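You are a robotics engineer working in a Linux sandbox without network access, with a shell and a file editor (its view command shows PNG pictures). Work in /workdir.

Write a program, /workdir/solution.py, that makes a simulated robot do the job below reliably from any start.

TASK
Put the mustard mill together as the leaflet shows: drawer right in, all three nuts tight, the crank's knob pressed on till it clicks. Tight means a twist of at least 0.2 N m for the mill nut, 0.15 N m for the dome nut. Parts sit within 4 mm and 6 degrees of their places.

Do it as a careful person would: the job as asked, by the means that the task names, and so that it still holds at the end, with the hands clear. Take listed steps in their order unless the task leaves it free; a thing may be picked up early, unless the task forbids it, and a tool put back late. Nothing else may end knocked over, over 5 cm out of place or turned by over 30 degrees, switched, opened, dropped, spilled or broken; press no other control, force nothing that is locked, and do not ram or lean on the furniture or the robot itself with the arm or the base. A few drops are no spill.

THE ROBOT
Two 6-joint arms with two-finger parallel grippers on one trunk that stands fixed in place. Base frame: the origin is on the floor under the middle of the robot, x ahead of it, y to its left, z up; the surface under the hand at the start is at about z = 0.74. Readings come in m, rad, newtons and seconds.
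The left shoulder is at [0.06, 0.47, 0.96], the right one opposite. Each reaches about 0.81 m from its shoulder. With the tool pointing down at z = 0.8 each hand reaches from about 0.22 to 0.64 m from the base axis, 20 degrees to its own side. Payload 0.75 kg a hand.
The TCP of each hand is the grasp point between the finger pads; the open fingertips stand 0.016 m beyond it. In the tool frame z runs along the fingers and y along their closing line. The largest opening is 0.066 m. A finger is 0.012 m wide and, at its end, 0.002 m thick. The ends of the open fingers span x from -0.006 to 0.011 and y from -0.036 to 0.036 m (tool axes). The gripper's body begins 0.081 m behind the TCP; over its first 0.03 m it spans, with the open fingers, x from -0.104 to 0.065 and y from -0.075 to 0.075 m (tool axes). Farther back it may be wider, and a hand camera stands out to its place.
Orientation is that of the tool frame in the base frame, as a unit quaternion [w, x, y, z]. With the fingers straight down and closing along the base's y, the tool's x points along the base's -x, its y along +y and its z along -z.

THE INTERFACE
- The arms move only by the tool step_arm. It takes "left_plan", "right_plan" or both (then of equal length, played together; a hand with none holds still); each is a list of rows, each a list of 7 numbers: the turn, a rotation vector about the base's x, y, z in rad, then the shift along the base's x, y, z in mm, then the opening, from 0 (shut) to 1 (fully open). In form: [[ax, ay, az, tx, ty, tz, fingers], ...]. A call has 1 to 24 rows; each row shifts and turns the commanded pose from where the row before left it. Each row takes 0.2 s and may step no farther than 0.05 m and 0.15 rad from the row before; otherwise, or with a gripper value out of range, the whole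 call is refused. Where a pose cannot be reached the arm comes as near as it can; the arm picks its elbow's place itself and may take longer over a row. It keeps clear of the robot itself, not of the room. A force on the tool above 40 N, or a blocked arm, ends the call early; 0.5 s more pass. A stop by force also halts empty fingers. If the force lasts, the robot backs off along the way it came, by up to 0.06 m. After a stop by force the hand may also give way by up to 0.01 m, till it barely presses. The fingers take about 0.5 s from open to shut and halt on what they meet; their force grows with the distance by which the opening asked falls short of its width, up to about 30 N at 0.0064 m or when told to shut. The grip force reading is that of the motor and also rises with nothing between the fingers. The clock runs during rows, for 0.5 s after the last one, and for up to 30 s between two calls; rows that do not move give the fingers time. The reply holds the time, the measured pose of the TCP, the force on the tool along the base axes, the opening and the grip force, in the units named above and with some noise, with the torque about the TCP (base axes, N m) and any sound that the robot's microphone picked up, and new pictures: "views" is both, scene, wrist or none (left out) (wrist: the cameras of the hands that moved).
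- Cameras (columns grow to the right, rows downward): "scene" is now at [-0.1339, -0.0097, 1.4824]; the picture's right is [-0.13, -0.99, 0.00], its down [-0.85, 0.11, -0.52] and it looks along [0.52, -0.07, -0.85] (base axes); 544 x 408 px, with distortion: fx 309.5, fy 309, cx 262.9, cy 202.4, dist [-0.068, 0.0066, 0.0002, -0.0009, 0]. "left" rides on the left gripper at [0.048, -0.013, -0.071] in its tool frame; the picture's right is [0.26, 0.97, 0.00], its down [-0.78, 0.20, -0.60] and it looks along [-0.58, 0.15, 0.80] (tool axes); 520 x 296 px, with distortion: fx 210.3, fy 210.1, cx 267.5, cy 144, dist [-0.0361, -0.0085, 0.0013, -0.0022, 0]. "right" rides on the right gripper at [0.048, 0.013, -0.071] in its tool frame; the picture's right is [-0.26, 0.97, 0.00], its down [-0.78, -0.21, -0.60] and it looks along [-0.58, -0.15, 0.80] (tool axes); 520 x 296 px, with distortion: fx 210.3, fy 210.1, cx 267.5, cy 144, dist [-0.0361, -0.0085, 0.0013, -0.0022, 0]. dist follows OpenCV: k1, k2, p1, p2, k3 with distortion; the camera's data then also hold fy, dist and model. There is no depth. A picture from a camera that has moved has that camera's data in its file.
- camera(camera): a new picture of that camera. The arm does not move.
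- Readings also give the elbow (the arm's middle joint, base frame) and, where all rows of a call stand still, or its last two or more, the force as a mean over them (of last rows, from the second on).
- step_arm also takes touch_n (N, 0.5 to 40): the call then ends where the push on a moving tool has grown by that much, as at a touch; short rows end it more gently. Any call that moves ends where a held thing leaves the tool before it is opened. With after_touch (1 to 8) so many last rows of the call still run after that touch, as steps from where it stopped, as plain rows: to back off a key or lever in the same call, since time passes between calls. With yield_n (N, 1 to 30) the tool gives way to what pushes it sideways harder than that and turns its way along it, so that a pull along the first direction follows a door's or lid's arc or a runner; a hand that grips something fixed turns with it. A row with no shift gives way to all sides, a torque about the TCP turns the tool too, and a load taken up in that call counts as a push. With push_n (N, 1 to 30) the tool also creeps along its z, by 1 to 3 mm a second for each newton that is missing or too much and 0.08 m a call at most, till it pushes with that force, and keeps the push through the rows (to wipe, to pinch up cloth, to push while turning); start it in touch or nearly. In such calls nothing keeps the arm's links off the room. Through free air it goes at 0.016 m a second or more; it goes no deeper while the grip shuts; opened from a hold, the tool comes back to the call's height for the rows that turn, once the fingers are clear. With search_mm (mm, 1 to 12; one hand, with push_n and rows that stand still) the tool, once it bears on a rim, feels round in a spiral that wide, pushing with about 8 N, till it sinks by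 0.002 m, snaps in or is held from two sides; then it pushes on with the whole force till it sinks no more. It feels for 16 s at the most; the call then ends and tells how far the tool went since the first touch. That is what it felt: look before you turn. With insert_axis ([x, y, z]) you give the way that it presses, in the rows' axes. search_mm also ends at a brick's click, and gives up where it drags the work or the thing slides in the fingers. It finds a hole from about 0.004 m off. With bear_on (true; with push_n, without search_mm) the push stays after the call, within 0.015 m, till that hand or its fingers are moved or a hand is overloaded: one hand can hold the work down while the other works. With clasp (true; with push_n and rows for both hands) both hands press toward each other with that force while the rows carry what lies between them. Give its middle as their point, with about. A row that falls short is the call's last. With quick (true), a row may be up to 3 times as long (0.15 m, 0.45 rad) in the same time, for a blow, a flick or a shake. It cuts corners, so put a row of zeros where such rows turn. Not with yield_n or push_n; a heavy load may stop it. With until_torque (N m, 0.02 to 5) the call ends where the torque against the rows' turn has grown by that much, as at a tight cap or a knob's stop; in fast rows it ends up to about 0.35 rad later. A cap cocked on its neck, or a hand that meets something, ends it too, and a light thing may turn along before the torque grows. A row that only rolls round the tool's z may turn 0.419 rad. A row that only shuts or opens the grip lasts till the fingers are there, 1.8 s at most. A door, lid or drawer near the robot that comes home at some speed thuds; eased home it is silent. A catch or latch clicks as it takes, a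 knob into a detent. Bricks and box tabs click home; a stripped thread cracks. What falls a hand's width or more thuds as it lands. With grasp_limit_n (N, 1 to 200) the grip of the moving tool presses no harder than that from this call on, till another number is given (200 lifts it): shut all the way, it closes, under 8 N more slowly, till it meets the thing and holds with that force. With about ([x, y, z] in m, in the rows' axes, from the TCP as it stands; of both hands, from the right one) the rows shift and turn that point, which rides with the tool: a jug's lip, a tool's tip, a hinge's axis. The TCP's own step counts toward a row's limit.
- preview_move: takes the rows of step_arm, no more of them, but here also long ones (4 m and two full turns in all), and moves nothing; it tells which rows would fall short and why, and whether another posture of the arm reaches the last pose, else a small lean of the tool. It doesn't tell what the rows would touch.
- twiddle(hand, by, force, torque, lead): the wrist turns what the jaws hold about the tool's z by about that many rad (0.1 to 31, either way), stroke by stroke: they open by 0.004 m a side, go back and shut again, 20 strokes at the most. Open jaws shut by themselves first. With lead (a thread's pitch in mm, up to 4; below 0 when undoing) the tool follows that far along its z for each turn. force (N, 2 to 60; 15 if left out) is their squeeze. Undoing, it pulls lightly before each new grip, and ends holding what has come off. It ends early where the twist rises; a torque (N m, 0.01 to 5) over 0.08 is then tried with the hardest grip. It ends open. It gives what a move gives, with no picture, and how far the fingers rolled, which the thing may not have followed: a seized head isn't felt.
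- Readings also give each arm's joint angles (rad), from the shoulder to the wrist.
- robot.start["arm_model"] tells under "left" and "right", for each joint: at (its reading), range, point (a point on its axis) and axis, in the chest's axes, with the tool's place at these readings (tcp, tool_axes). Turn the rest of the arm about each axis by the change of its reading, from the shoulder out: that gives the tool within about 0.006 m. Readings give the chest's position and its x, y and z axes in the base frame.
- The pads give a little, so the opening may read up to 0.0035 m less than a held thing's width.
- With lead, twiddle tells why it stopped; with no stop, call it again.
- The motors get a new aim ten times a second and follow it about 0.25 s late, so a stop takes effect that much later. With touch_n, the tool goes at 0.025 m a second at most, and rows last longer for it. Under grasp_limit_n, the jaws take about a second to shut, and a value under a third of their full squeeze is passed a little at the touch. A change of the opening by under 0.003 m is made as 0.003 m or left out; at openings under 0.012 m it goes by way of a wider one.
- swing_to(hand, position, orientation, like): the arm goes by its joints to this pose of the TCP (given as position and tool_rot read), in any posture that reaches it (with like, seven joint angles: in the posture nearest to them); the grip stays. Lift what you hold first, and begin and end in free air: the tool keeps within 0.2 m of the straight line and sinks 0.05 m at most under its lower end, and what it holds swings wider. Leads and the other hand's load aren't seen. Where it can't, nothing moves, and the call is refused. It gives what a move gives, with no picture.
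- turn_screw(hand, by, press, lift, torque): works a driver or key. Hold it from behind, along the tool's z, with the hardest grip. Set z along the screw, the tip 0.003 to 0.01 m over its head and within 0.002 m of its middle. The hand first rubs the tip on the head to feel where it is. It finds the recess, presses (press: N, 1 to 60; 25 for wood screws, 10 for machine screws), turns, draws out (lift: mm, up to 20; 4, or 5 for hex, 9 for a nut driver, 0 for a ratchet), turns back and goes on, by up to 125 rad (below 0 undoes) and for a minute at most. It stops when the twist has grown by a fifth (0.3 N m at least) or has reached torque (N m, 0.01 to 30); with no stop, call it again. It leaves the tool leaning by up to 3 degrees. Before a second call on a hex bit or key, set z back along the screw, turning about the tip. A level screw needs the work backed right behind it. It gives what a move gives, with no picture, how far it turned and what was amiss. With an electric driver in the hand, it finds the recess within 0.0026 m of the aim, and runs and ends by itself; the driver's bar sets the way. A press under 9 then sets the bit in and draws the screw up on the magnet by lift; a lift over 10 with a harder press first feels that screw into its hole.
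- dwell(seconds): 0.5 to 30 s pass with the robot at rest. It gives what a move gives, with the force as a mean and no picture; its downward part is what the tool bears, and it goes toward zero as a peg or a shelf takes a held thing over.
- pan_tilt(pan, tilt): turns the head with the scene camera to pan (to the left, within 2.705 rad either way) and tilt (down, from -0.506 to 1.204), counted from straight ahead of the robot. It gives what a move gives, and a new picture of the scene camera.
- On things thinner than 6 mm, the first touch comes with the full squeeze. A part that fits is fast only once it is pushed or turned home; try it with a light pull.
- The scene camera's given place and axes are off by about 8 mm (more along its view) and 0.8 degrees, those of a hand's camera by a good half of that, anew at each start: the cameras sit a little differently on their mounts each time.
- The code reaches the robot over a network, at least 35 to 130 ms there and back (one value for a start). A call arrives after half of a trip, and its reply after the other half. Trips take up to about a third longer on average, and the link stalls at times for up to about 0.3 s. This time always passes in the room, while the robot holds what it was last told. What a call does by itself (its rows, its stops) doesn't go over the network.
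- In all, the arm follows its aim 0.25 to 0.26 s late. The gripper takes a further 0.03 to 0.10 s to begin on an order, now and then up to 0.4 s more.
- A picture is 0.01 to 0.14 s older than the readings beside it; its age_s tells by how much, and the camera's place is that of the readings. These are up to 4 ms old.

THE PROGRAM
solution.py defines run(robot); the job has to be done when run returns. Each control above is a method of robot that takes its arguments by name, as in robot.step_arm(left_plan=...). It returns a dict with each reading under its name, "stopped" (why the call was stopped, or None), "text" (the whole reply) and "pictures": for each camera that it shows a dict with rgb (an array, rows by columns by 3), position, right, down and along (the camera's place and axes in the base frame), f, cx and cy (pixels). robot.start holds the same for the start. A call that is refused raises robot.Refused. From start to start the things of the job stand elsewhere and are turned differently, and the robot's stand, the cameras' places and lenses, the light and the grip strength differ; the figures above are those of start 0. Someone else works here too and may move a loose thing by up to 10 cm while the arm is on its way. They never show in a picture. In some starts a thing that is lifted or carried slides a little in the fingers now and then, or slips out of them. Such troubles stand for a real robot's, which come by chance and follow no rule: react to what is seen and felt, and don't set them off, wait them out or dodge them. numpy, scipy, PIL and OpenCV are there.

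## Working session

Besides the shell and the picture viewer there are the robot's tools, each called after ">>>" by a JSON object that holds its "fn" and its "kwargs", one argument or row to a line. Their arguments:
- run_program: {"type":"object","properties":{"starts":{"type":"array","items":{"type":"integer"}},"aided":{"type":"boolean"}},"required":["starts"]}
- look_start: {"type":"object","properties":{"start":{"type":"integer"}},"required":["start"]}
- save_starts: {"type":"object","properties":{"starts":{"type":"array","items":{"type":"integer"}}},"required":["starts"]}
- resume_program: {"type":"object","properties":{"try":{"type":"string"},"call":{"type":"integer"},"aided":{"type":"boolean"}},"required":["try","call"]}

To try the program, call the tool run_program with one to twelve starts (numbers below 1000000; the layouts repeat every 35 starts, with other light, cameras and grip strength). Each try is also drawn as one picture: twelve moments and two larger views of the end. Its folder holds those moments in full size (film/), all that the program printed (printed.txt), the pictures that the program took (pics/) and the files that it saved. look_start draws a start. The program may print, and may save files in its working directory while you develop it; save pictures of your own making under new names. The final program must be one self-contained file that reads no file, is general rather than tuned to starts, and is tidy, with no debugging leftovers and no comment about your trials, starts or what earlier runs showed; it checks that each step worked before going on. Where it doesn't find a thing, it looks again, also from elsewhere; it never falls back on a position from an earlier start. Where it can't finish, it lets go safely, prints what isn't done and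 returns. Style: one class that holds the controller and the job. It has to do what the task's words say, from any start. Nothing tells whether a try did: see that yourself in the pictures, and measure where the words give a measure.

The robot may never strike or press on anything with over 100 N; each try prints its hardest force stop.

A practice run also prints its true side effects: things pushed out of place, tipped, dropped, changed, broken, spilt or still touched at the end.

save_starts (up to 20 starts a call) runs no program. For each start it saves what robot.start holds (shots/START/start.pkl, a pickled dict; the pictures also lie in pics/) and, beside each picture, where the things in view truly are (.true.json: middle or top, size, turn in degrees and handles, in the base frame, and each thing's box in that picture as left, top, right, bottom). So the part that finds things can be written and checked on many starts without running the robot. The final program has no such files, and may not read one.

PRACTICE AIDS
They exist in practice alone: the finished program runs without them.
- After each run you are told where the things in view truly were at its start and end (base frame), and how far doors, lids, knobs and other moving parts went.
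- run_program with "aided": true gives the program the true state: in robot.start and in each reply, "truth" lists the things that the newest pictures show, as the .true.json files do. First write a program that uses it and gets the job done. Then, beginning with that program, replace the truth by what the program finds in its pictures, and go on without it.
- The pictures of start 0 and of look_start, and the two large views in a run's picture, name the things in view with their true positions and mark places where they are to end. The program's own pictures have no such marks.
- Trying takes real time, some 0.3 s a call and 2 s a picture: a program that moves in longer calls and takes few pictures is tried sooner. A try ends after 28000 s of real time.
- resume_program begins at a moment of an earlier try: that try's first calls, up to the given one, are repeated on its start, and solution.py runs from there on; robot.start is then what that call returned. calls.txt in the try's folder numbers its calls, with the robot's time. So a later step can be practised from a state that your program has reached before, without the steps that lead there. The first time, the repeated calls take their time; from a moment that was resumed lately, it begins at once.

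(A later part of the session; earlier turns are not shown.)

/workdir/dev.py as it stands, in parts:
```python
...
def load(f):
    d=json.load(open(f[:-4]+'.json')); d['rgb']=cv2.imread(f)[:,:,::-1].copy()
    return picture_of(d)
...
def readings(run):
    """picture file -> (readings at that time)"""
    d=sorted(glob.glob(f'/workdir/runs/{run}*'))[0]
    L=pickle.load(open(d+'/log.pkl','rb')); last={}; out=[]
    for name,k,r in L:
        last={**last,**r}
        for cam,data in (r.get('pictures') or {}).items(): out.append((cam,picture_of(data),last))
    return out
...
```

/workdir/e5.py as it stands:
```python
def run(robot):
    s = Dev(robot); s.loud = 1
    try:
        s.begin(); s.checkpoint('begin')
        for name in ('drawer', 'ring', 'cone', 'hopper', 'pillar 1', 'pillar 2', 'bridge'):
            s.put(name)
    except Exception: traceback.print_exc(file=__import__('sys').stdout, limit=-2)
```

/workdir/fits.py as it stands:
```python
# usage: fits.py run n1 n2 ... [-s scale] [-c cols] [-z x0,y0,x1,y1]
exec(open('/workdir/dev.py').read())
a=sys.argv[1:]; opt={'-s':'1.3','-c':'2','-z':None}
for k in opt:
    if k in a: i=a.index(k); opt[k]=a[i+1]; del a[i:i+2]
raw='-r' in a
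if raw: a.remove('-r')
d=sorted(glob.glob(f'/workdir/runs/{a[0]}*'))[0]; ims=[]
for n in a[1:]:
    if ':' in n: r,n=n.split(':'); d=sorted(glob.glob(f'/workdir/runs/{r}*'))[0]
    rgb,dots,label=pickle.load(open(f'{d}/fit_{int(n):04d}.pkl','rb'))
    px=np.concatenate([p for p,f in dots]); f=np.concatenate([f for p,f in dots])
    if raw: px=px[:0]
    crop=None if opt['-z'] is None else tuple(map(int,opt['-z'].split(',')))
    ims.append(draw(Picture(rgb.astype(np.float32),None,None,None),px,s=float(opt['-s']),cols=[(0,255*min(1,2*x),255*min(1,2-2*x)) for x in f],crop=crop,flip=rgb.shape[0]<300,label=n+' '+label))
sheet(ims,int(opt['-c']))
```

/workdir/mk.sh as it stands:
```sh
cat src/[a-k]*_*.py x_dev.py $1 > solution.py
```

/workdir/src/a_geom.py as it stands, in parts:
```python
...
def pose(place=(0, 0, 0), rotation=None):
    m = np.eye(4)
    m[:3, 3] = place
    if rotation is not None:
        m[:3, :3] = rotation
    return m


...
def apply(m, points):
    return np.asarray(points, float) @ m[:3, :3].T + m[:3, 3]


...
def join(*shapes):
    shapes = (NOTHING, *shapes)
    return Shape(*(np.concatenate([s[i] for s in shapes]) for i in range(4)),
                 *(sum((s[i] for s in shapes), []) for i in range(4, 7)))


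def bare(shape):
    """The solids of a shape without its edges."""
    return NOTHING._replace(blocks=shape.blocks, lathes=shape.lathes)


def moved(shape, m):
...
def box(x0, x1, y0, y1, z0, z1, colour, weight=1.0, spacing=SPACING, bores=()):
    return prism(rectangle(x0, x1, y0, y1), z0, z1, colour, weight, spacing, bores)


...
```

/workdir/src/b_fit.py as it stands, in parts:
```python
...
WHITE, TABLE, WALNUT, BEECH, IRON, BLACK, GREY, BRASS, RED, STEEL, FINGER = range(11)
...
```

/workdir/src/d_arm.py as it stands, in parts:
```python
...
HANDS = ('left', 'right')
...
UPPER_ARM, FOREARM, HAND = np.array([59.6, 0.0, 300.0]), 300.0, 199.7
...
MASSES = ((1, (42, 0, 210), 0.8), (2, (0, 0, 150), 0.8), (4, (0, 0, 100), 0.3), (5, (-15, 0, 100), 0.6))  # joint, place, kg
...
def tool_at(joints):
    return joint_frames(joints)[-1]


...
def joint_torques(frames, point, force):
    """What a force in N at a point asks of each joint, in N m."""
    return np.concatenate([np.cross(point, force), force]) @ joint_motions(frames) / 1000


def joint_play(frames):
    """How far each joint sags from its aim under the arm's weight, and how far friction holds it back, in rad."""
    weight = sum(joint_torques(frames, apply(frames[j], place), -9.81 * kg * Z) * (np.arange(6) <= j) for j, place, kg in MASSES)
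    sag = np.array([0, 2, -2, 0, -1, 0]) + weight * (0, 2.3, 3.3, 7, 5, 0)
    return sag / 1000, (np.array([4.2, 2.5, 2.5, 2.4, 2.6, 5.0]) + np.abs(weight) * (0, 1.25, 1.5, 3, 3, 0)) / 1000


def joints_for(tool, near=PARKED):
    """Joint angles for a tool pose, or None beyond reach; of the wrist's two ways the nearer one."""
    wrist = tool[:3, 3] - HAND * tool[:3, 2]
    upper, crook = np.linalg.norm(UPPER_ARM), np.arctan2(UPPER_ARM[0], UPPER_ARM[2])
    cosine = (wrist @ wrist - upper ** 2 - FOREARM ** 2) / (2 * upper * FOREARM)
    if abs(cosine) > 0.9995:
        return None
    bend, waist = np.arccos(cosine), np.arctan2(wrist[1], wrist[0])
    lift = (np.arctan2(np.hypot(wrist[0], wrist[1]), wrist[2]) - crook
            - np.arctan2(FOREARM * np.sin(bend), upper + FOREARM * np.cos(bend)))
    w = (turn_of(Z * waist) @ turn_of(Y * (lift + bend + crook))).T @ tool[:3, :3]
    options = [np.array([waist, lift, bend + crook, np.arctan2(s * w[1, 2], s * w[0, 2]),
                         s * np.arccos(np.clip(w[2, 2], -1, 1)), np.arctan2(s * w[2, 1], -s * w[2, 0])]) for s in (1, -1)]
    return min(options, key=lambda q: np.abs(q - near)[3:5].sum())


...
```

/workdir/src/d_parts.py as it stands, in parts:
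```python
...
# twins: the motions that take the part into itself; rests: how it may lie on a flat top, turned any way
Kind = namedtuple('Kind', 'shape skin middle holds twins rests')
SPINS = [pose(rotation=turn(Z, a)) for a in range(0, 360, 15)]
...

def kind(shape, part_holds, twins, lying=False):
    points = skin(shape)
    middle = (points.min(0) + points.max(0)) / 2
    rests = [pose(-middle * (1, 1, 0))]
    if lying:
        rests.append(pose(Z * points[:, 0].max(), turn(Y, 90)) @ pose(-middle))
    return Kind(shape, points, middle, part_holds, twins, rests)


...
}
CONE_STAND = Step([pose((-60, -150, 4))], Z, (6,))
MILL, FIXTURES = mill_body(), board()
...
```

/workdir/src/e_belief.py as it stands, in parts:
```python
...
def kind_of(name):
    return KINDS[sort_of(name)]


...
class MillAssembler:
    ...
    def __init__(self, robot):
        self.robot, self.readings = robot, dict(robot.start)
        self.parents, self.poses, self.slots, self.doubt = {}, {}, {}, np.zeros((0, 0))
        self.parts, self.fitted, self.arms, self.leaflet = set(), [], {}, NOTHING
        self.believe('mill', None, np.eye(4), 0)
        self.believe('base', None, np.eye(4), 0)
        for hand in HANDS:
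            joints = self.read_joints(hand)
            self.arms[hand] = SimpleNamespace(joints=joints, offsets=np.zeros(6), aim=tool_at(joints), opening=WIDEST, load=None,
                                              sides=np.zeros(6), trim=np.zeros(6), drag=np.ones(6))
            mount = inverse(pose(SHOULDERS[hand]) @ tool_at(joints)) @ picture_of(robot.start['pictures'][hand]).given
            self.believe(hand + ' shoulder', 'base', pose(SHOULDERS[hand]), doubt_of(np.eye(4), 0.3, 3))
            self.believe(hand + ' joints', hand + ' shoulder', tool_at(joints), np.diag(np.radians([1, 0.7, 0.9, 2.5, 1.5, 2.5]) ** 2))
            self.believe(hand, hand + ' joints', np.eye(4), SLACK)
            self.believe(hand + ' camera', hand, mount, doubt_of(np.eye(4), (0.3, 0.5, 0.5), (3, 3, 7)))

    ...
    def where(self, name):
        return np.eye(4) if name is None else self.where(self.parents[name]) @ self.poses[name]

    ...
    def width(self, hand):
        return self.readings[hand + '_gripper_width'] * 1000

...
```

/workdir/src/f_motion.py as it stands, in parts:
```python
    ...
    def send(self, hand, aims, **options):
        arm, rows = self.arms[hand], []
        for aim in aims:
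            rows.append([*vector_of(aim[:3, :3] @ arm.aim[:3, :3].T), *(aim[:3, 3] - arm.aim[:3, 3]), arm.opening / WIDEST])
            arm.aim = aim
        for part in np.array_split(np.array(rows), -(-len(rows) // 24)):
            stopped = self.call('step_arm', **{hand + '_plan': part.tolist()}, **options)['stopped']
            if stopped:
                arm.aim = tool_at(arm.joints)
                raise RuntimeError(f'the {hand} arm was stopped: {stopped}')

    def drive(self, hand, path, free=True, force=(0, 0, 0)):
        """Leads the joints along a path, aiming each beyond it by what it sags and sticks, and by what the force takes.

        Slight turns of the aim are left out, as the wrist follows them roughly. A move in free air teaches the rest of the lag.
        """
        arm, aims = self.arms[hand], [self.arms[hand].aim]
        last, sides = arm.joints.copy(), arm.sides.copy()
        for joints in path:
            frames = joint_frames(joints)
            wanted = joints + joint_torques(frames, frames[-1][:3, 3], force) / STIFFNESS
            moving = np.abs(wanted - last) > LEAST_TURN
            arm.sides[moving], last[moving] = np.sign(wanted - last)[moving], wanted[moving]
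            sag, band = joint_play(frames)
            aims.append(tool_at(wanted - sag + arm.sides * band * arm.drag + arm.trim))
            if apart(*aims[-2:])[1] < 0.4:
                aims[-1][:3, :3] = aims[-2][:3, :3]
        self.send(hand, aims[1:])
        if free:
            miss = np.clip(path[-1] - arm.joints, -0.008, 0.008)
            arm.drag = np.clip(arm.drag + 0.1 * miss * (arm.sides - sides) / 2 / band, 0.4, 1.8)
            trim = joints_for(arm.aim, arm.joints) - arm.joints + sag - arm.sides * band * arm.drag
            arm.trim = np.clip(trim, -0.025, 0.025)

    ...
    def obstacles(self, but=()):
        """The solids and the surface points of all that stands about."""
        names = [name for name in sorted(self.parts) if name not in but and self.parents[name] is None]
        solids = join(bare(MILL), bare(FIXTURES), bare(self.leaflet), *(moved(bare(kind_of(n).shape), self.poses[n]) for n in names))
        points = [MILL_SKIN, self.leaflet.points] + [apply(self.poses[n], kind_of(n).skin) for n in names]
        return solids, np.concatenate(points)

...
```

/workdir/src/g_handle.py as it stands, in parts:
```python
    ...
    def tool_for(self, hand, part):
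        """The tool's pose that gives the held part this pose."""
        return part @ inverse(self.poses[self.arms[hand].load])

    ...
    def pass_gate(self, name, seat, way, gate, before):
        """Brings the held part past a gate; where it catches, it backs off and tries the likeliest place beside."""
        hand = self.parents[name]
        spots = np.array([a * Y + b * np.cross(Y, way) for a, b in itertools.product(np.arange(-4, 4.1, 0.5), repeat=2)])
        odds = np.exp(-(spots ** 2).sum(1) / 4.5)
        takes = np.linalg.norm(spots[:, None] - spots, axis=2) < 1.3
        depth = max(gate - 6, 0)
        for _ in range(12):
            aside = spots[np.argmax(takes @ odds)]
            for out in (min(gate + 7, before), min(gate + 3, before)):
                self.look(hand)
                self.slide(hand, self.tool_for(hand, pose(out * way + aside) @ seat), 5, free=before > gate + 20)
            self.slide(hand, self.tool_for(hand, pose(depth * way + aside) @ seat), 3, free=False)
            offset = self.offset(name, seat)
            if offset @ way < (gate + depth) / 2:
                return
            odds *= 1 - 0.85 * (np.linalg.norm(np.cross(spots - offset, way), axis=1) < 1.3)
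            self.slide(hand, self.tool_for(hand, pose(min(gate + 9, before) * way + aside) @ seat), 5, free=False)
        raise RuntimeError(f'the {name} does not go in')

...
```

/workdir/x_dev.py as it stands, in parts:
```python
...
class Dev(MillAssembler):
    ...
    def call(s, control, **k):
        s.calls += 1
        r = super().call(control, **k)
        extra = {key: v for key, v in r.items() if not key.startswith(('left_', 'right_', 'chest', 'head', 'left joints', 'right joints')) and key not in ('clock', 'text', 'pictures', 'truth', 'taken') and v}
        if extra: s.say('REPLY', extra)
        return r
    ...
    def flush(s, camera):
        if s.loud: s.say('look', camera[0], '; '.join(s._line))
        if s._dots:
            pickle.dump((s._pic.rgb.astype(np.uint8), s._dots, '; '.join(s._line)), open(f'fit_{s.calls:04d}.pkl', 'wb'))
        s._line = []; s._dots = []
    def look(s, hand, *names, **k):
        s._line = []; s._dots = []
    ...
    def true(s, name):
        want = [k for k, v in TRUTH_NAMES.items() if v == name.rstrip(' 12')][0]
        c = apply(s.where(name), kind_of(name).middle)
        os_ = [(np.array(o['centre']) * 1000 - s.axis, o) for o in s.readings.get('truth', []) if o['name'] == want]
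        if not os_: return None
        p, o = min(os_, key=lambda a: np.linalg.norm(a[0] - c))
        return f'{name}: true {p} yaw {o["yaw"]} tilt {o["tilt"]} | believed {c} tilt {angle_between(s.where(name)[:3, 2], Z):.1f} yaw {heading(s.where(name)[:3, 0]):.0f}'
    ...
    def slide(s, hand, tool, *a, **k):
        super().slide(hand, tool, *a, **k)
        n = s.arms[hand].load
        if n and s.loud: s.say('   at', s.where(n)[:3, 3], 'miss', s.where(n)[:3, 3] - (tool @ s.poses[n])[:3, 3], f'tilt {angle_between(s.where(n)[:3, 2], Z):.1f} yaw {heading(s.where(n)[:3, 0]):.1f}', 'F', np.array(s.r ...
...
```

```bash
cd /workdir && cat m_body.py | head -80; python3 - <<'EOF'
import pickle
for f in ('body_items.pkl','body_items2.pkl','part_items.pkl'):
    try:
        exec(open('/workdir/dev.py').read()); d=pickle.load(open(f,'rb')); print(f,len(d),type(d[0]),[type(x) for x in d[0]])
    except Exception as e: print(f,e)
EOF
```

```text
def build_body(d):
    x0=d['x0']; H=d['H']
    parts=[box(x0,d['x1'],-d['bw'],d['bw'],0,d['base'],IRON,spacing=4),
      box(d['tf'],d['tb'],-d['tw'],d['tw'],d['H0'],H,WALNUT,spacing=3,bores=[(0,0,d['rr'])]),
      circle(d['rr'],H),circle(d['rb'],d['Hr'],weight=.5),circle(d['rh'],d['Hr']),
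      box(-35,35,-35,35,d['H0'],d['Hr'],WALNUT,0)]
    for sg in (1,-1):
        parts.append(prism([(d['wf'],sg*d['wo']),(d['wf'],sg*d['wi']),(d['wf']+d['wc'],sg*d['wj']),(d['wb'],sg*d['wj']),(d['wb'],sg*d['wo'])],d['base'],d['H0'],WALNUT,.5,spacing=3))
        parts.append(lathe([(d['rs'],H,.5),(d['rs'],d['top']-1,0),(d['rs']-1,d['top'],.7),(0,d['top'],0)],STEEL,at=(0,sg*d['sy'])))
    parts.append(moved(outline(rectangle(d['l0'],d['l1'],-d['lw'],d['lw']),0),pose((d['tf']-.3,0,0),turn(Y,-90))))
    cx=d['cx']
    parts.append(box(cx-155,cx+155,-380,380,-8,0,WHITE,1,spacing=8)); parts.append(box(cx-195,cx+300,-480,480,-20,-8,TABLE,0))
    return join(*parts)
BD=dict(x0=-118,x1=62,bw=78,cx=-70,H=65.5,base=9.5,tf=-50.5,tb=53,tw=70,H0=50.5,rr=28.6,rb=28,Hr=58,rh=4.5,wf=-49,wb=50,wi=31,wj=29,wc=4,wo=68,rs=3.8,sy=54,top=146,l0=52,l1=64,lw=35)
BD=dict(x0=-118.3,x1=62,bw=78,cx=-70,H=64.2,base=8,tf=-50.4,tb=53,tw=70.3,H0=48,rr=28.1,rb=29,Hr=56.3,rh=4,wf=-50,wb=50.6,wi=32,wj=29.3,wc=5,wo=68,rs=4,sy=54.9,top=145.2,l0=48.4,l1=62.4,lw=36)
body_items.pkl 128 <class 'dict'> [<class 'str'>, <class 'str'>, <class 'str'>, <class 'str'>, <class 'str'>, <class 'str'>, <class 'str'>, <class 'str'>, <class 'str'>, <class 'str'>, <class 'str'>, <class 'str'>]
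body_items2.pkl 128 <class 'dict'> [<class 'str'>, <class 'str'>, <class 'str'>, <class 'str'>, <class 'str'>, <class 'str'>, <class 'str'>, <class 'str'>, <class 'str'>, <class 'str'>, <class 'str'>, <class 'str'>, <class 'str'>]
part_items.pkl 309 <class 'dict'> [<class 'str'>, <class 'str'>, <class 'str'>, <class 'str'>, <class 'str'>, <class 'str'>, <class 'str'>, <class 'str'>]
```

```bash
cd /workdir && python3 fits.py 019_start4 227 254 -s 2.4 -c 1
```

```text
(no output)
```

View /workdir/pics/m.png

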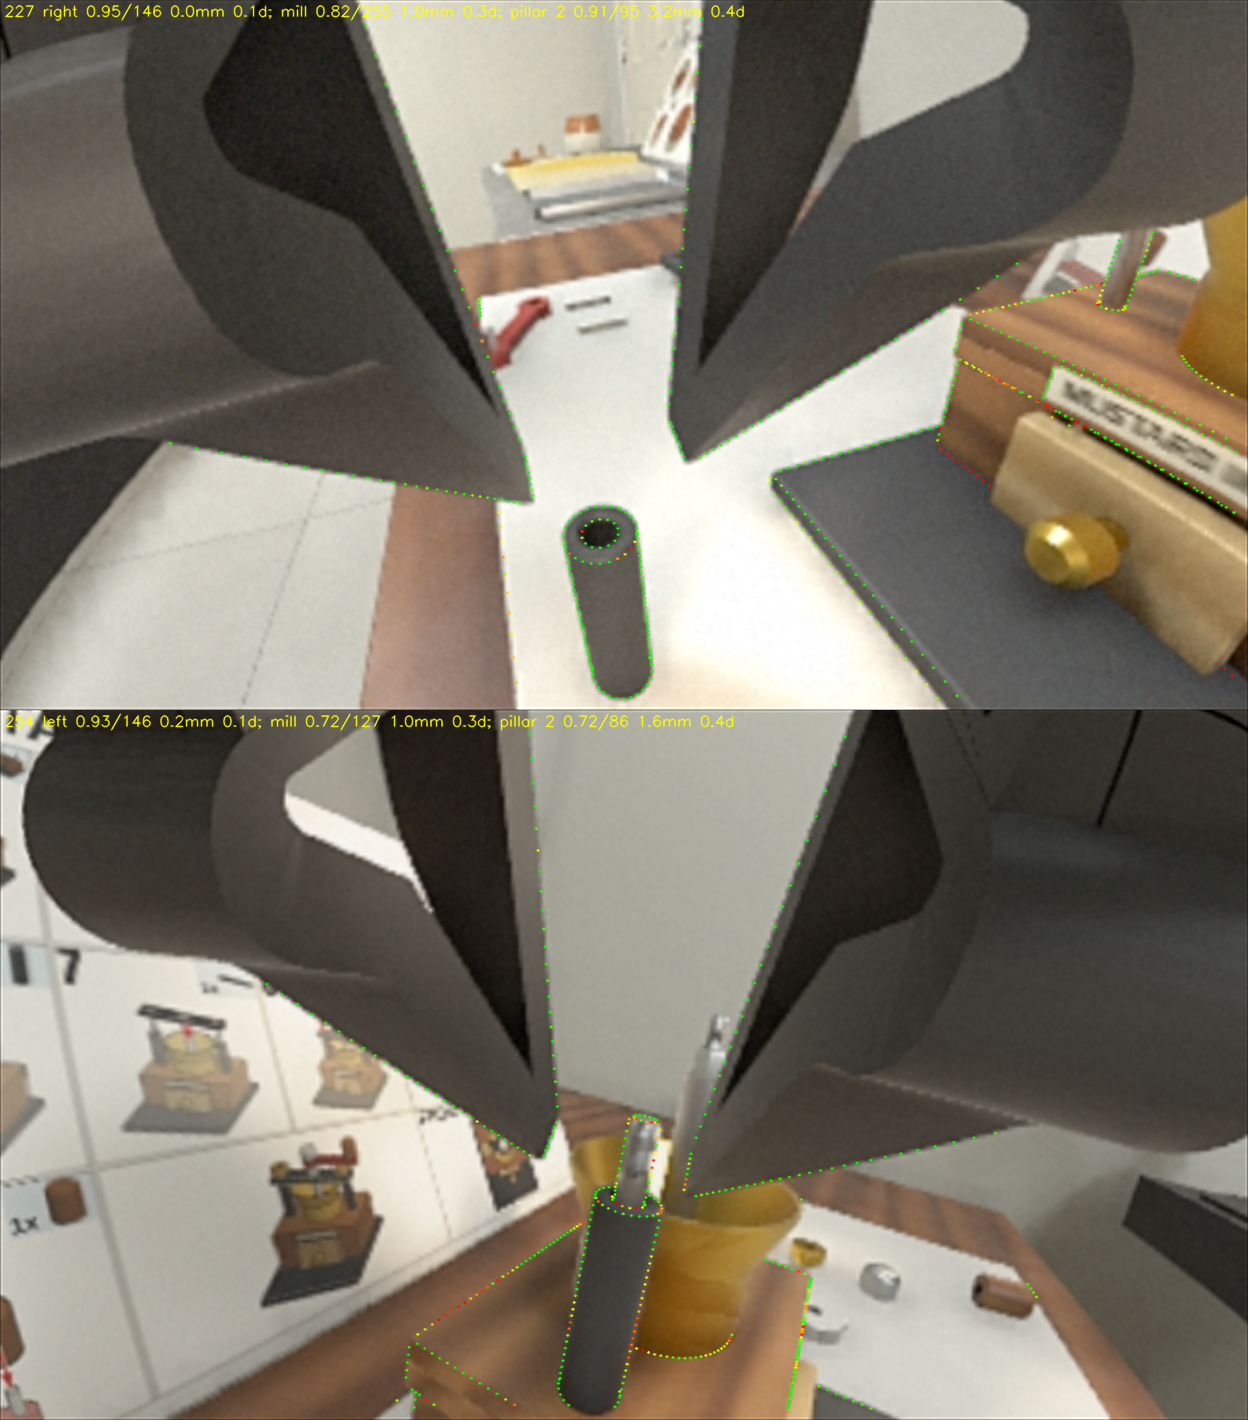

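```bash
cd /workdir && ls old; cat t_m.py | head -60; python3 - <<'EOF'
exec(open('/workdir/dev.py').read())
d=pickle.load(open('body_items2.pkl','rb')); print({k:(type(v).__name__, getattr(v,'shape',v if isinstance(v,(str,int,float)) else '')) for k,v in d[0].items()})
import json
T=json.load(open(glob.glob('shots/4/pics/*scene.true.json')[0])); T=T if isinstance(T,list) else T['things']
for o in T: print(o['name'],o['centre'],o['size'])
EOF
ls runs/019_start4/pics | head -5; ls runs/019_start4/pics | tail -3
```

```text
e1.py
e2.py
kin.py
lib0.py
src_v0
t_b.py
t_body.py
t_c.py
t_f.py
t_fing.py
t_k2.py
t_l.py
t_v.py
t_x.py
x_base.py
exec(open('dev.py').read())
def hexagon(r,a0=0): return [(r*np.cos(a),r*np.sin(a)) for a in np.radians(a0+60*np.arange(6))]
M={}
def nut(d): return lathe([(d['ri'],0,.5),(d['rc'],0,1),(d['rc'],d['hc'],0),(d['r']-.6,d['hc'],0),(d['r'],d['hc']+.7,0),(d['r'],d['h']-.7,0),(d['r']-.6,d['h'],1),(d['ri'],d['h'],1),(d['ri'],0,0)],BRASS)
M['mill nut']=(nut,dict(r=13,h=14,ri=4.4,rc=9,hc=3.5),(0,0,7),0,20)
def dome(d): return lathe([(4,0,0),(d['r'],0,1),(d['r'],d['h1'],0),(d['r2'],d['h2'],0),(d['r3'],d['h3'],0),(0,d['h'],0)],STEEL)
M['dome nut']=(dome,dict(r=13,h1=13,r2=12,h2=16.3,r3=9.5,h3=18.2,h=19),(0,0,9.5),0,20)
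def knob(d): return lathe([(0,16,0),(d['ri']-1,16,0),(d['ri'],0,1),(d['r1'],0,1),(d['r'],d['h0'],0),(d['r'],d['h1'],0),(d['r2'],d['h2'],0),(d['r3'],d['h'],0),(0,d['h'],0)],WALNUT)
M['crank knob']=(knob,dict(ri=5,r1=11.3,r=13,h0=1.8,h1=29,r2=11.8,h2=32,r3=9,h=34),(0,0,17),0,26)
def pillar(d): return lathe([(d['ri'],0,1),(d['r'],0,1),(d['r'],d['h'],1),(d['ri'],d['h'],1),(d['ri'],0,0)],BLACK)
M['black pillar']=(pillar,dict(r=9,ri=5,h=58),(0,0,29),0,36)
def ring(d): return lathe([(d['rb'],0,1),(d['r0'],0,1),(d['r'],1.5,0),(d['r'],d['h1'],1),(d['r1'],d['h'],.5),(d['ri'],d['h'],1),(d['rb'],d['hb'],1),(d['rb'],0,0)],GREY)
M['grinding ring']=(ring,dict(rb=19,r0=26,r=27,h1=24.5,r1=25.5,h=26,ri=23.5,hb=4),(0,0,13),0,36)
def cone(d): return join(lathe([(0,0,0),(3,0,0),(3,d['h0'],0),(d['r0'],d['h0'],1),(d['r'],d['h1'],1),(d['r2'],d['h2'],1),(0,d['h2'],0)],GREY),
   lathe([(d['rs'],d['h2'],1),(d['rs'],d['h3'],1),(d['rh'],d['h3'],0),(d['rh'],d['h4'],.5),(d['rt'],d['h4'],0),(d['rt'],d['h']-1,0),(d['rt']-1,d['h'],1),(0,d['h'],0)],STEEL))
M['grinding cone']=(cone,dict(h0=3,r0=16,r=17.3,h1=6,r2=10,h2=28,rs=7,h3=99,rh=5.5,h4=109,rt=3.8,h=123),(0,0,61.5),0,70)
def hopper(d): return lathe([(28,0,0),(d['r0'],0,1),(d['r1'],d['h1'],0),(d['r'],d['h']-1.5,0),(d['r']-.6,d['h'],0),(d['r4'],d['h'],.5),(d['rn'],d['hn'],.3),(d['rn'],d['hm'],0),(28,d['hm'],0),(28,0,0)],BRASS)
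M['brass hopper']=(hopper,dict(r0=30.4,r1=30.4,h1=23,r=41.5,h=50,r4=39,rn=23,hn=19,hm=10),(0,0,25),0,52)
def bridge(d):
    holes=[(0,0,d['rc']),(d['s'],0,d['ri']),(-d['s'],0,d['ri'])]
    return join(box(-d['l'],d['l'],-d['w'],d['w'],0,d['h'],IRON,bores=holes),*[circle(r,z,(x,y)) for x,y,r in holes for z in (0,d['h'])])
M['mill bridge']=(bridge,dict(l=68,w=13,h=10,rc=7.8,s=55,ri=4.8),(0,0,5),0,74)
def crank(d):
    h=d['h']
    return join(lathe([(6,0,0),(d['r'],0,1),(d['r'],h,1),(6,h,0),(6,0,0)],RED),outline(hexagon(d['rh'],A0),h,spacing=1.2),
      lathe([(0,d['z0'],0),(d['r2'],d['z0'],1),(d['r2'],d['h2'],1),(0,d['h2'],0)],RED,at=(d['L'],0)),
      lathe([(d['rp'],d['h2'],.5),(d['rp'],d['hp']-1,0),(d['rp']-1,d['hp'],1),(0,d['hp'],0)],STEEL,at=(d['L'],0)),
      box(11,d['L']-7,-d['w'],d['w'],d['za'],d['ha'],RED,0),*[line((13,y,z),(d['L']-9,y,z)) for y in (-d['w'],d['w']) for z in (d['za'],d['ha'])])
A0=0
M['red crank']=(crank,dict(h=10,r=14,rh=6.3,z0=0,r2=11,h2=10,L=76,rp=4,hp=26,w=7,za=0,ha=10),(36.5,0,13),0,58)
def drawer(d):
    w,L,h,t=d['w'],d['L'],d['h'],d['t']
    walls=[box(0,L,-w,-w+t,0,h,BEECH,0),box(0,L,w-t,w,0,h,BEECH,0),box(L-t,L,-w,w,0,h,BEECH,0),box(0,d['tf'],-w,w,0,h,BEECH,0),box(0,L,-w,w,0,4,BEECH,0)]
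    ed=[outline(rectangle(0,L,-w,w),z) for z in (0,h)]+[outline(rectangle(d['tf'],L-t,-w+t,w-t),h)]+[line((L,y,0),(L,y,h)) for y in (-w,w)]
    k=lathe([(d['rk'],0,.5),(d['rk'],d['k1'],0),(d['rK'],d['k2'],1),(d['rK'],d['k3'],0),(d['rK']-2,d['k4'],1),(0,d['k4'],0)],BRASS)
    return join(*walls,*ed,box(-d['p'],0,-d['pw'],d['pw'],d['p0'],d['ph'],BEECH),moved(k,pose((-d['p'],0,d['kz']),turn(Y,-90))))
M['mill drawer']=(drawer,dict(w=27.5,L=86,h=32,t=3.5,tf=3.5,rk=4.3,k1=9,rK=8,k2=10,k3=20,k4=22,p=8,pw=35,p0=0,ph=36,kz=19),(28,0,18),90,70)
def run_part(name,maxd=210,free=None):
    build,d,c,dy,half=M[name]; items=[]; L=part_views(name,maxd)
    for it in L:
        if (it['run'],it['h'])==('011_start2','left'): continue
        o=it['o']; R=turn(Z,o['yaw']+dy); opts=[R]
        if o['tilt']==90: opts=[R@turn(X,90),R@turn(X,-90)]
        elif o['tilt']: opts=[R@turn(Y,-o['tilt'])]
        best=None
        for R in opts:
            W=pose(np.array(o['centre'])*1000,R)@pose(-np.array(c)); ex=inverse(it['cam'])@W
            db=doubt_of(ex@pose(c),.6,.9); ar=it['around']+[moved(box(-225,85,-380,380,-8,-.3,WHITE,0),inverse(it['cam'])@it['W'])]
            f=fit(it['picture'],build(d),ex,db,ar)
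            if best is None or f.match>best[0].match: best=(f,ex,db,ar)
        items.append({**it,'view':best[0].view,'expected':best[1],'doubt':best[2],'around':best[3]})
    print(name,len(items)); d=bundle(build,d,free or list(d),items,sig=1.5,rounds=((4,1.6),(3,1.),(2,.7),(2,.5),(2,.5),(2,.5)))
    items=sorted(items[:max(8,len(items)//2)],key=lambda i:(i['cam'][2,3]-748)/i['d']); ims=[]
    for k in np.linspace(0,len(items)-1,4):
        it=items[int(k)]; s=visible_edges(it['picture'],moved(build(d),it['view']),it['around'])
        pl,w=edge_candidates(it['picture'],s,2); f=(np.minimum(2*w,1)*np.exp(-.5*(pl/.8)**2)).max(1)
        ims.append(upright(it,half,480,pts=s.points,cols=[(0,255*min(1,2*a),255*min(1,2-2*a)) for a in f]))
    return ims
if __name__=='__main__':
    sheet(sum((run_part(n) for n in M if any(a in n for a in sys.argv[1:])),[]),4)
{'picture': ('tuple', ''), 'view': ('ndarray', (4, 4)), 'expected': ('ndarray', (4, 4)), 'doubt': ('ndarray', (6, 6)), 'around': ('NoneType', ''), 'r': ('dict', ''), 'h': ('str', 'right'), 'run': ('str', '011_start2'), 'V': ('ndarray', (4, 4)), 'T': ('ndarray', (4, 4)), 'W': ('ndarray', (4, 4)), 'f': ('tuple', ''), 'lens': ('tuple', '')}
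mill drawer [0.414, 0.133, 0.766] [0.07, 0.116, 0.036]
grinding ring [0.376, -0.18, 0.761] [0.054, 0.054, 0.026]
grinding cone [0.371, -0.066, 0.809] [0.035, 0.035, 0.123]
brass hopper [0.599, 0.148, 0.773] [0.083, 0.083, 0.05]
black pillar [0.616, -0.249, 0.777] [0.018, 0.018, 0.058]
black pillar [0.6, -0.172, 0.777] [0.018, 0.018, 0.058]
mill bridge [0.51, 0.273, 0.76] [0.136, 0.026, 0.01]
red crank [0.36, 0.263, 0.761] [0.101, 0.028, 0.026]
mill nut [0.51, -0.252, 0.755] [0.026, 0.026, 0.014]
mill nut [0.542, -0.369, 0.755] [0.026, 0.026, 0.014]
dome nut [0.459, -0.244, 0.757] [0.026, 0.026, 0.019]
crank knob [0.373, -0.282, 0.761] [0.026, 0.026, 0.034]
mill work board [0.49, -0.017, 0.752] [0.76, 0.31, 0.024]
mill body [0.532, -0.017, 0.821] [0.156, 0.18, 0.146]
000_left.json
000_left.png
000_right.json
000_right.png
000_scene.json
321_left.png
328_left.json
328_left.png
```

```bash
cd /workdir && python3 - <<'EOF'
p='src/d_arm.py'; t=open(p).read()
a=t.index("def joint_play"); b=t.index("def joints_for")
t=t[:a]+'''def joint_play(frames, load_kg):
    """How far each joint sags from its aim under the weights, and how far friction holds it back, in rad."""
    weight = sum(joint_torques(frames, apply(frames[j], place), -9.81 * kg * Z) * (np.arange(6) <= j)
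                 for j, place, kg in (*MASSES, (5, HAND * Z, load_kg)))
    sag = np.array([0, 2, -2, 0, -1, 0]) + weight * (0, 2.5, 3.3, 9, 7, 0)
    return sag / 1000, (np.array([5.2, 2.6, 2.6, 1.5, 1.6, 5.0]) + np.abs(weight) * (0, 1.32, 1.6, 2, 2, 0)) / 1000


'''+t[b:]
open(p,'w').write(t)

p='src/d_parts.py'; t=open(p).read()
t=t.replace("Kind = namedtuple('Kind', 'shape skin middle holds twins rests')","Kind = namedtuple('Kind', 'kg shape skin middle holds twins rests')")
t=t.replace("def kind(shape,","def kind(kg, shape,").replace("return Kind(shape,","return Kind(kg, shape,")
for n,kg in (('drawer',.06),('ring',.18),('cone',.2),('hopper',.12),('pillar',.04),('bridge',.2),('mill nut',.04),('crank',.1),('dome nut',.06),('knob',.02)):
    t=t.replace(f"'{n}': kind(",f"'{n}': kind({kg}, ")
t=t.replace("CONE_STAND =","DECK = box(-400, 180, -700, 700, 0, 832, IRON, 0)  # the robot's own, in the base frame\nCONE_STAND =")
open(p,'w').write(t)

p='src/e_belief.py'; t=open(p).read()
t=t.replace(", trim=np.zeros(6), drag=np.ones(6))",", trim=np.zeros(6))")
open(p,'w').write(t)

p='src/f_motion.py'; t=open(p).read()
t=t.replace("""            stopped = self.call('step_arm', **{hand + '_plan': part.tolist()}, **options)['stopped']
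            if stopped:
                arm.aim = tool_at(arm.joints)
                raise RuntimeError(f'the {hand} arm was stopped: {stopped}')
""","""            reply = self.call('step_arm', **{hand + '_plan': part.tolist()}, **options)
            if reply['stopped'] or 'out of reach' in reply['text']:
                arm.aim = tool_at(arm.joints)
                raise RuntimeError(f"the {hand} arm {reply['stopped'] or 'fell short'}")
""")
t=t.replace("last, sides = arm.joints.copy(), arm.sides.copy()","last, load_kg = arm.joints.copy(), kind_of(arm.load).kg if arm.load else 0")
t=t.replace("joint_play(frames)","joint_play(frames, load_kg)").replace("band * arm.drag","band")
t=t.replace("""            miss = np.clip(path[-1] - arm.joints, -0.008, 0.008)
            arm.drag = np.clip(arm.drag + 0.1 * miss * (arm.sides - sides) / 2 / band, 0.4, 1.8)
""","")
t=t.replace("solids = join(bare(MILL), bare(FIXTURES), bare(self.leaflet), *(moved(bare(kind_of(n).shape), self.poses[n]) for n in names))",
"solids = join(bare(MILL), bare(FIXTURES), bare(self.leaflet), moved(DECK, self.poses['base']),\n                      *(moved(bare(kind_of(name).shape), self.poses[name]) for name in names))")
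open(p,'w').write(t)

p='src/g_handle.py'; t=open(p).read()
a=t.index("        for _ in range(12):\n            aside"); b=t.index("            self.slide(hand, self.tool_for(hand, pose(depth")
t=t[:a]+'''        for _ in range(12):
            aside = spots[np.argmax(takes @ odds)]
            for out in (8, 5, 2.5):
                if out > 3:
                    self.look(hand)
                self.slide(hand, self.tool_for(hand, pose(min(gate + out, before) * way + aside) @ seat), 5, free=before > gate + 20)
'''+t[b:]
t=t.replace("min(gate + 9, before)","min(gate + 13, before)")
open(p,'w').write(t)

p='x_dev.py'; t=open(p).read()
t=t.replace("""        s._line = []; s._dots = []
    def look""","""            pickle.dump(dict(lens=s._pic.lens, cam=s.where(camera + ' camera'), tool=s.where(camera) if camera in HANDS else None, width=s.width(camera) if camera in HANDS else 0, hand=camera,
                             parts={n: s.where(n) for n in s.parts}, held=[n for n in s.parts if s.parents[n]], fitted=list(s.fitted), truth=s.readings.get('truth'), axis=getattr(s, 'axis', None)), open(f'bel_{s.calls:04d}.pkl', 'wb'))
        s._line = []; s._dots = []
    def look""")
open(p,'w').write(t)
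EOF
sh mk.sh e5.py; grep -n "def bundle" -A45 old/*.py | cut -d- -f3- | head -60
```

```text
(no output)
```

>>> {"fn": "run_program", "kwargs": {
  "starts": [8,32,5],
  "aided": true
}}

```text
start 8: the program ran to its end; ended at 353 s after 248 calls; force stops 0; side effects: none; picture: runs/022_start8/film.png
truly, at the start (base frame, m): mill drawer middle [0.414, 0.133, 0.766], turned -90.0 degrees; grinding ring middle [0.374, -0.082, 0.761], turned 99.0 degrees; grinding cone middle [0.441, -0.307, 0.809], turned -81.0 degrees; brass hopper middle [0.594, 0.197, 0.773], turned 169.0 degrees; black pillar middle [0.597, -0.29, 0.777], turned -102.0 degrees; black pillar middle [0.617, -0.135, 0.777], turned -1.0 degrees; mill bridge middle [0.51, 0.273, 0.76], turned -90.0 degrees; red crank middle [0.411, 0.315, 0.766], turned -33.0 degrees; mill nut middle [0.486, -0.137, 0.755], turned -36.0 degrees; mill nut middle [0.498, -0.297, 0.755], turned 147.0 degrees; dome nut middle [0.378, -0.266, 0.757], turned 154.0 degrees; crank knob middle [0.47, -0.364, 0.761], turned 60.0 degrees; mill work board middle [0.49, -0.017, 0.752], turned -90.0 degrees; mill body middle [0.532, -0.017, 0.821], turned -90.0 degrees
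truly, at the end (base frame, m): mill drawer middle [0.536, -0.017, 0.778], turned -90.0 degrees; grinding ring middle [0.561, -0.017, 0.82], turned 45.0 degrees; grinding cone middle [0.56, -0.016, 0.86], turned 2.0 degrees; brass hopper middle [0.561, -0.017, 0.84], turned 106.0 degrees; black pillar middle [0.56, -0.07, 0.844], turned -90.0 degrees; black pillar middle [0.561, 0.037, 0.844], turned 72.0 degrees; mill bridge middle [0.561, -0.017, 0.878], turned -90.0 degrees; red crank middle [0.411, 0.315, 0.766], turned -33.0 degrees; mill nut middle [0.486, -0.137, 0.755], turned -36.0 degrees; mill nut middle [0.498, -0.297, 0.755], turned 147.0 degrees; dome nut middle [0.378, -0.266, 0.757], turned 154.0 degrees; crank knob middle [0.471, -0.363, 0.761], turned 60.0 degrees; mill body middle [0.532, -0.017, 0.821], turned -90.0 degrees; mill work board middle [0.49, -0.017, 0.752], turned -90.0 degrees; mustard mill leaflet middle [0.773, 0.056, 0.873], turned -86.0 degrees
begin 16; drawer 42; ring 72; cone 107; hopper 140; pillar1 167; pillar2 214; bridge 248;

start 32: the program ran to its end; ended at 119 s after 105 calls; force stops 0; side effects: mill drawer is still touched; picture: runs/022_start32/film.png
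truly, at the start (base frame, m): mill drawer middle [0.314, 0.133, 0.766], turned -90.0 degrees; grinding ring middle [0.285, 0.029, 0.761], turned -179.0 degrees; grinding cone middle [0.433, -0.187, 0.809], turned 125.0 degrees; brass hopper middle [0.482, 0.2, 0.773], turned -5.0 degrees; black pillar middle [0.529, -0.215, 0.777], turned 72.0 degrees; black pillar middle [0.5, -0.298, 0.777], turned -58.0 degrees; mill bridge middle [0.41, 0.273, 0.76], turned -90.0 degrees; red crank middle [0.324, 0.277, 0.766], turned -146.0 degrees; mill nut middle [0.379, -0.227, 0.755], turned 80.0 degrees; mill nut middle [0.469, -0.337, 0.755], turned -172.0 degrees; dome nut middle [0.284, -0.255, 0.757], turned -109.0 degrees; crank knob middle [0.345, -0.366, 0.761], turned 104.0 degrees; mill body middle [0.432, -0.017, 0.821], turned -90.0 degrees; mill work board middle [0.39, -0.017, 0.752], turned -90.0 degrees; mustard mill leaflet middle [0.699, -0.065, 0.873], turned -101.0 degrees
truly, at the end (base frame, m): mill drawer middle [0.347, -0.019, 0.784], turned -92.0 degrees; grinding ring middle [0.284, 0.029, 0.761], turned -179.0 degrees; grinding cone middle [0.433, -0.187, 0.809], turned 125.0 degrees; brass hopper middle [0.482, 0.2, 0.773], turned -5.0 degrees; black pillar middle [0.529, -0.215, 0.777], turned 72.0 degrees; black pillar middle [0.5, -0.298, 0.777], turned -58.0 degrees; mill bridge middle [0.41, 0.273, 0.76], turned -90.0 degrees; red crank middle [0.325, 0.276, 0.766], turned -147.0 degrees; mill nut middle [0.379, -0.227, 0.755], turned 80.0 degrees; mill nut middle [0.469, -0.337, 0.755], turned -172.0 degrees; dome nut middle [0.284, -0.255, 0.757], turned -109.0 degrees; crank knob middle [0.345, -0.364, 0.761], turned 105.0 degrees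; mill work board middle [0.39, -0.017, 0.752], turned -90.0 degrees; mill body middle [0.432, -0.017, 0.821], turned -90.0 degrees; mustard mill leaflet middle [0.699, -0.065, 0.873], turned -101.0 degrees
begin 16; Traceback (most recent call last):
  File "solution.py", line 940, in drive
    self.send(hand, aims[1:])
    ~~~~~~~~~^^^^^^^^^^^^^^^^
  File "solution.py", line 922, in send
    raise RuntimeError(f"the {hand} arm {reply['stopped'] or 'fell short'}")
RuntimeError: the left arm stopped in row 2 (left hand): the held thing left the tool; the commanded pose is now the measured one

start 5: the program ran to its end; ended at 355 s after 267 calls; force stops 0; side effects: none; picture: runs/022_start5/film.png
truly, at the start (base frame, m): mill drawer middle [0.38, 0.111, 0.766], turned 3.0 degrees; grinding ring middle [0.371, -0.078, 0.761], turned 43.0 degrees; grinding cone middle [0.463, -0.194, 0.809], turned -122.0 degrees; brass hopper middle [0.563, 0.133, 0.773], turned 150.0 degrees; black pillar middle [0.599, -0.226, 0.777], turned -117.0 degrees; black pillar middle [0.606, -0.126, 0.777], turned -98.0 degrees; mill bridge middle [0.51, 0.273, 0.76], turned -90.0 degrees; red crank middle [0.399, 0.33, 0.761], turned -179.0 degrees; mill nut middle [0.53, -0.231, 0.755], turned 9.0 degrees; mill nut middle [0.621, -0.334, 0.755], turned -159.0 degrees; dome nut middle [0.466, -0.292, 0.757], turned 107.0 degrees; crank knob middle [0.414, -0.358, 0.761], turned 8.0 degrees; mill work board middle [0.49, -0.017, 0.752], turned -90.0 degrees; mill body middle [0.532, -0.017, 0.821], turned -90.0 degrees
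truly, at the end (base frame, m): mill drawer middle [0.533, -0.017, 0.778], turned -88.0 degrees; grinding ring middle [0.561, -0.018, 0.82], turned 1.0 degrees; grinding cone middle [0.559, -0.017, 0.86], turned 150.0 degrees; brass hopper middle [0.561, -0.018, 0.84], turned 104.0 degrees; black pillar middle [0.561, -0.071, 0.844], turned -105.0 degrees; black pillar middle [0.559, 0.037, 0.844], turned -16.0 degrees; mill bridge middle [0.56, -0.017, 0.878], turned -90.0 degrees; red crank middle [0.399, 0.33, 0.761], turned -179.0 degrees; mill nut middle [0.53, -0.231, 0.755], turned 9.0 degrees; mill nut middle [0.621, -0.334, 0.755], turned -159.0 degrees; dome nut middle [0.466, -0.292, 0.757], turned 107.0 degrees; crank knob middle [0.415, -0.358, 0.761], turned 8.0 degrees; mill body middle [0.532, -0.017, 0.821], turned -90.0 degrees; mill work board middle [0.49, -0.017, 0.752], turned -90.0 degrees; mustard mill leaflet middle [0.789, -0.093, 0.873], turned -85.0 degrees
begin 16; drawer 43; ring 69; cone 104; hopper 136; pillar1 165; pillar2 214; bridge 267;
```

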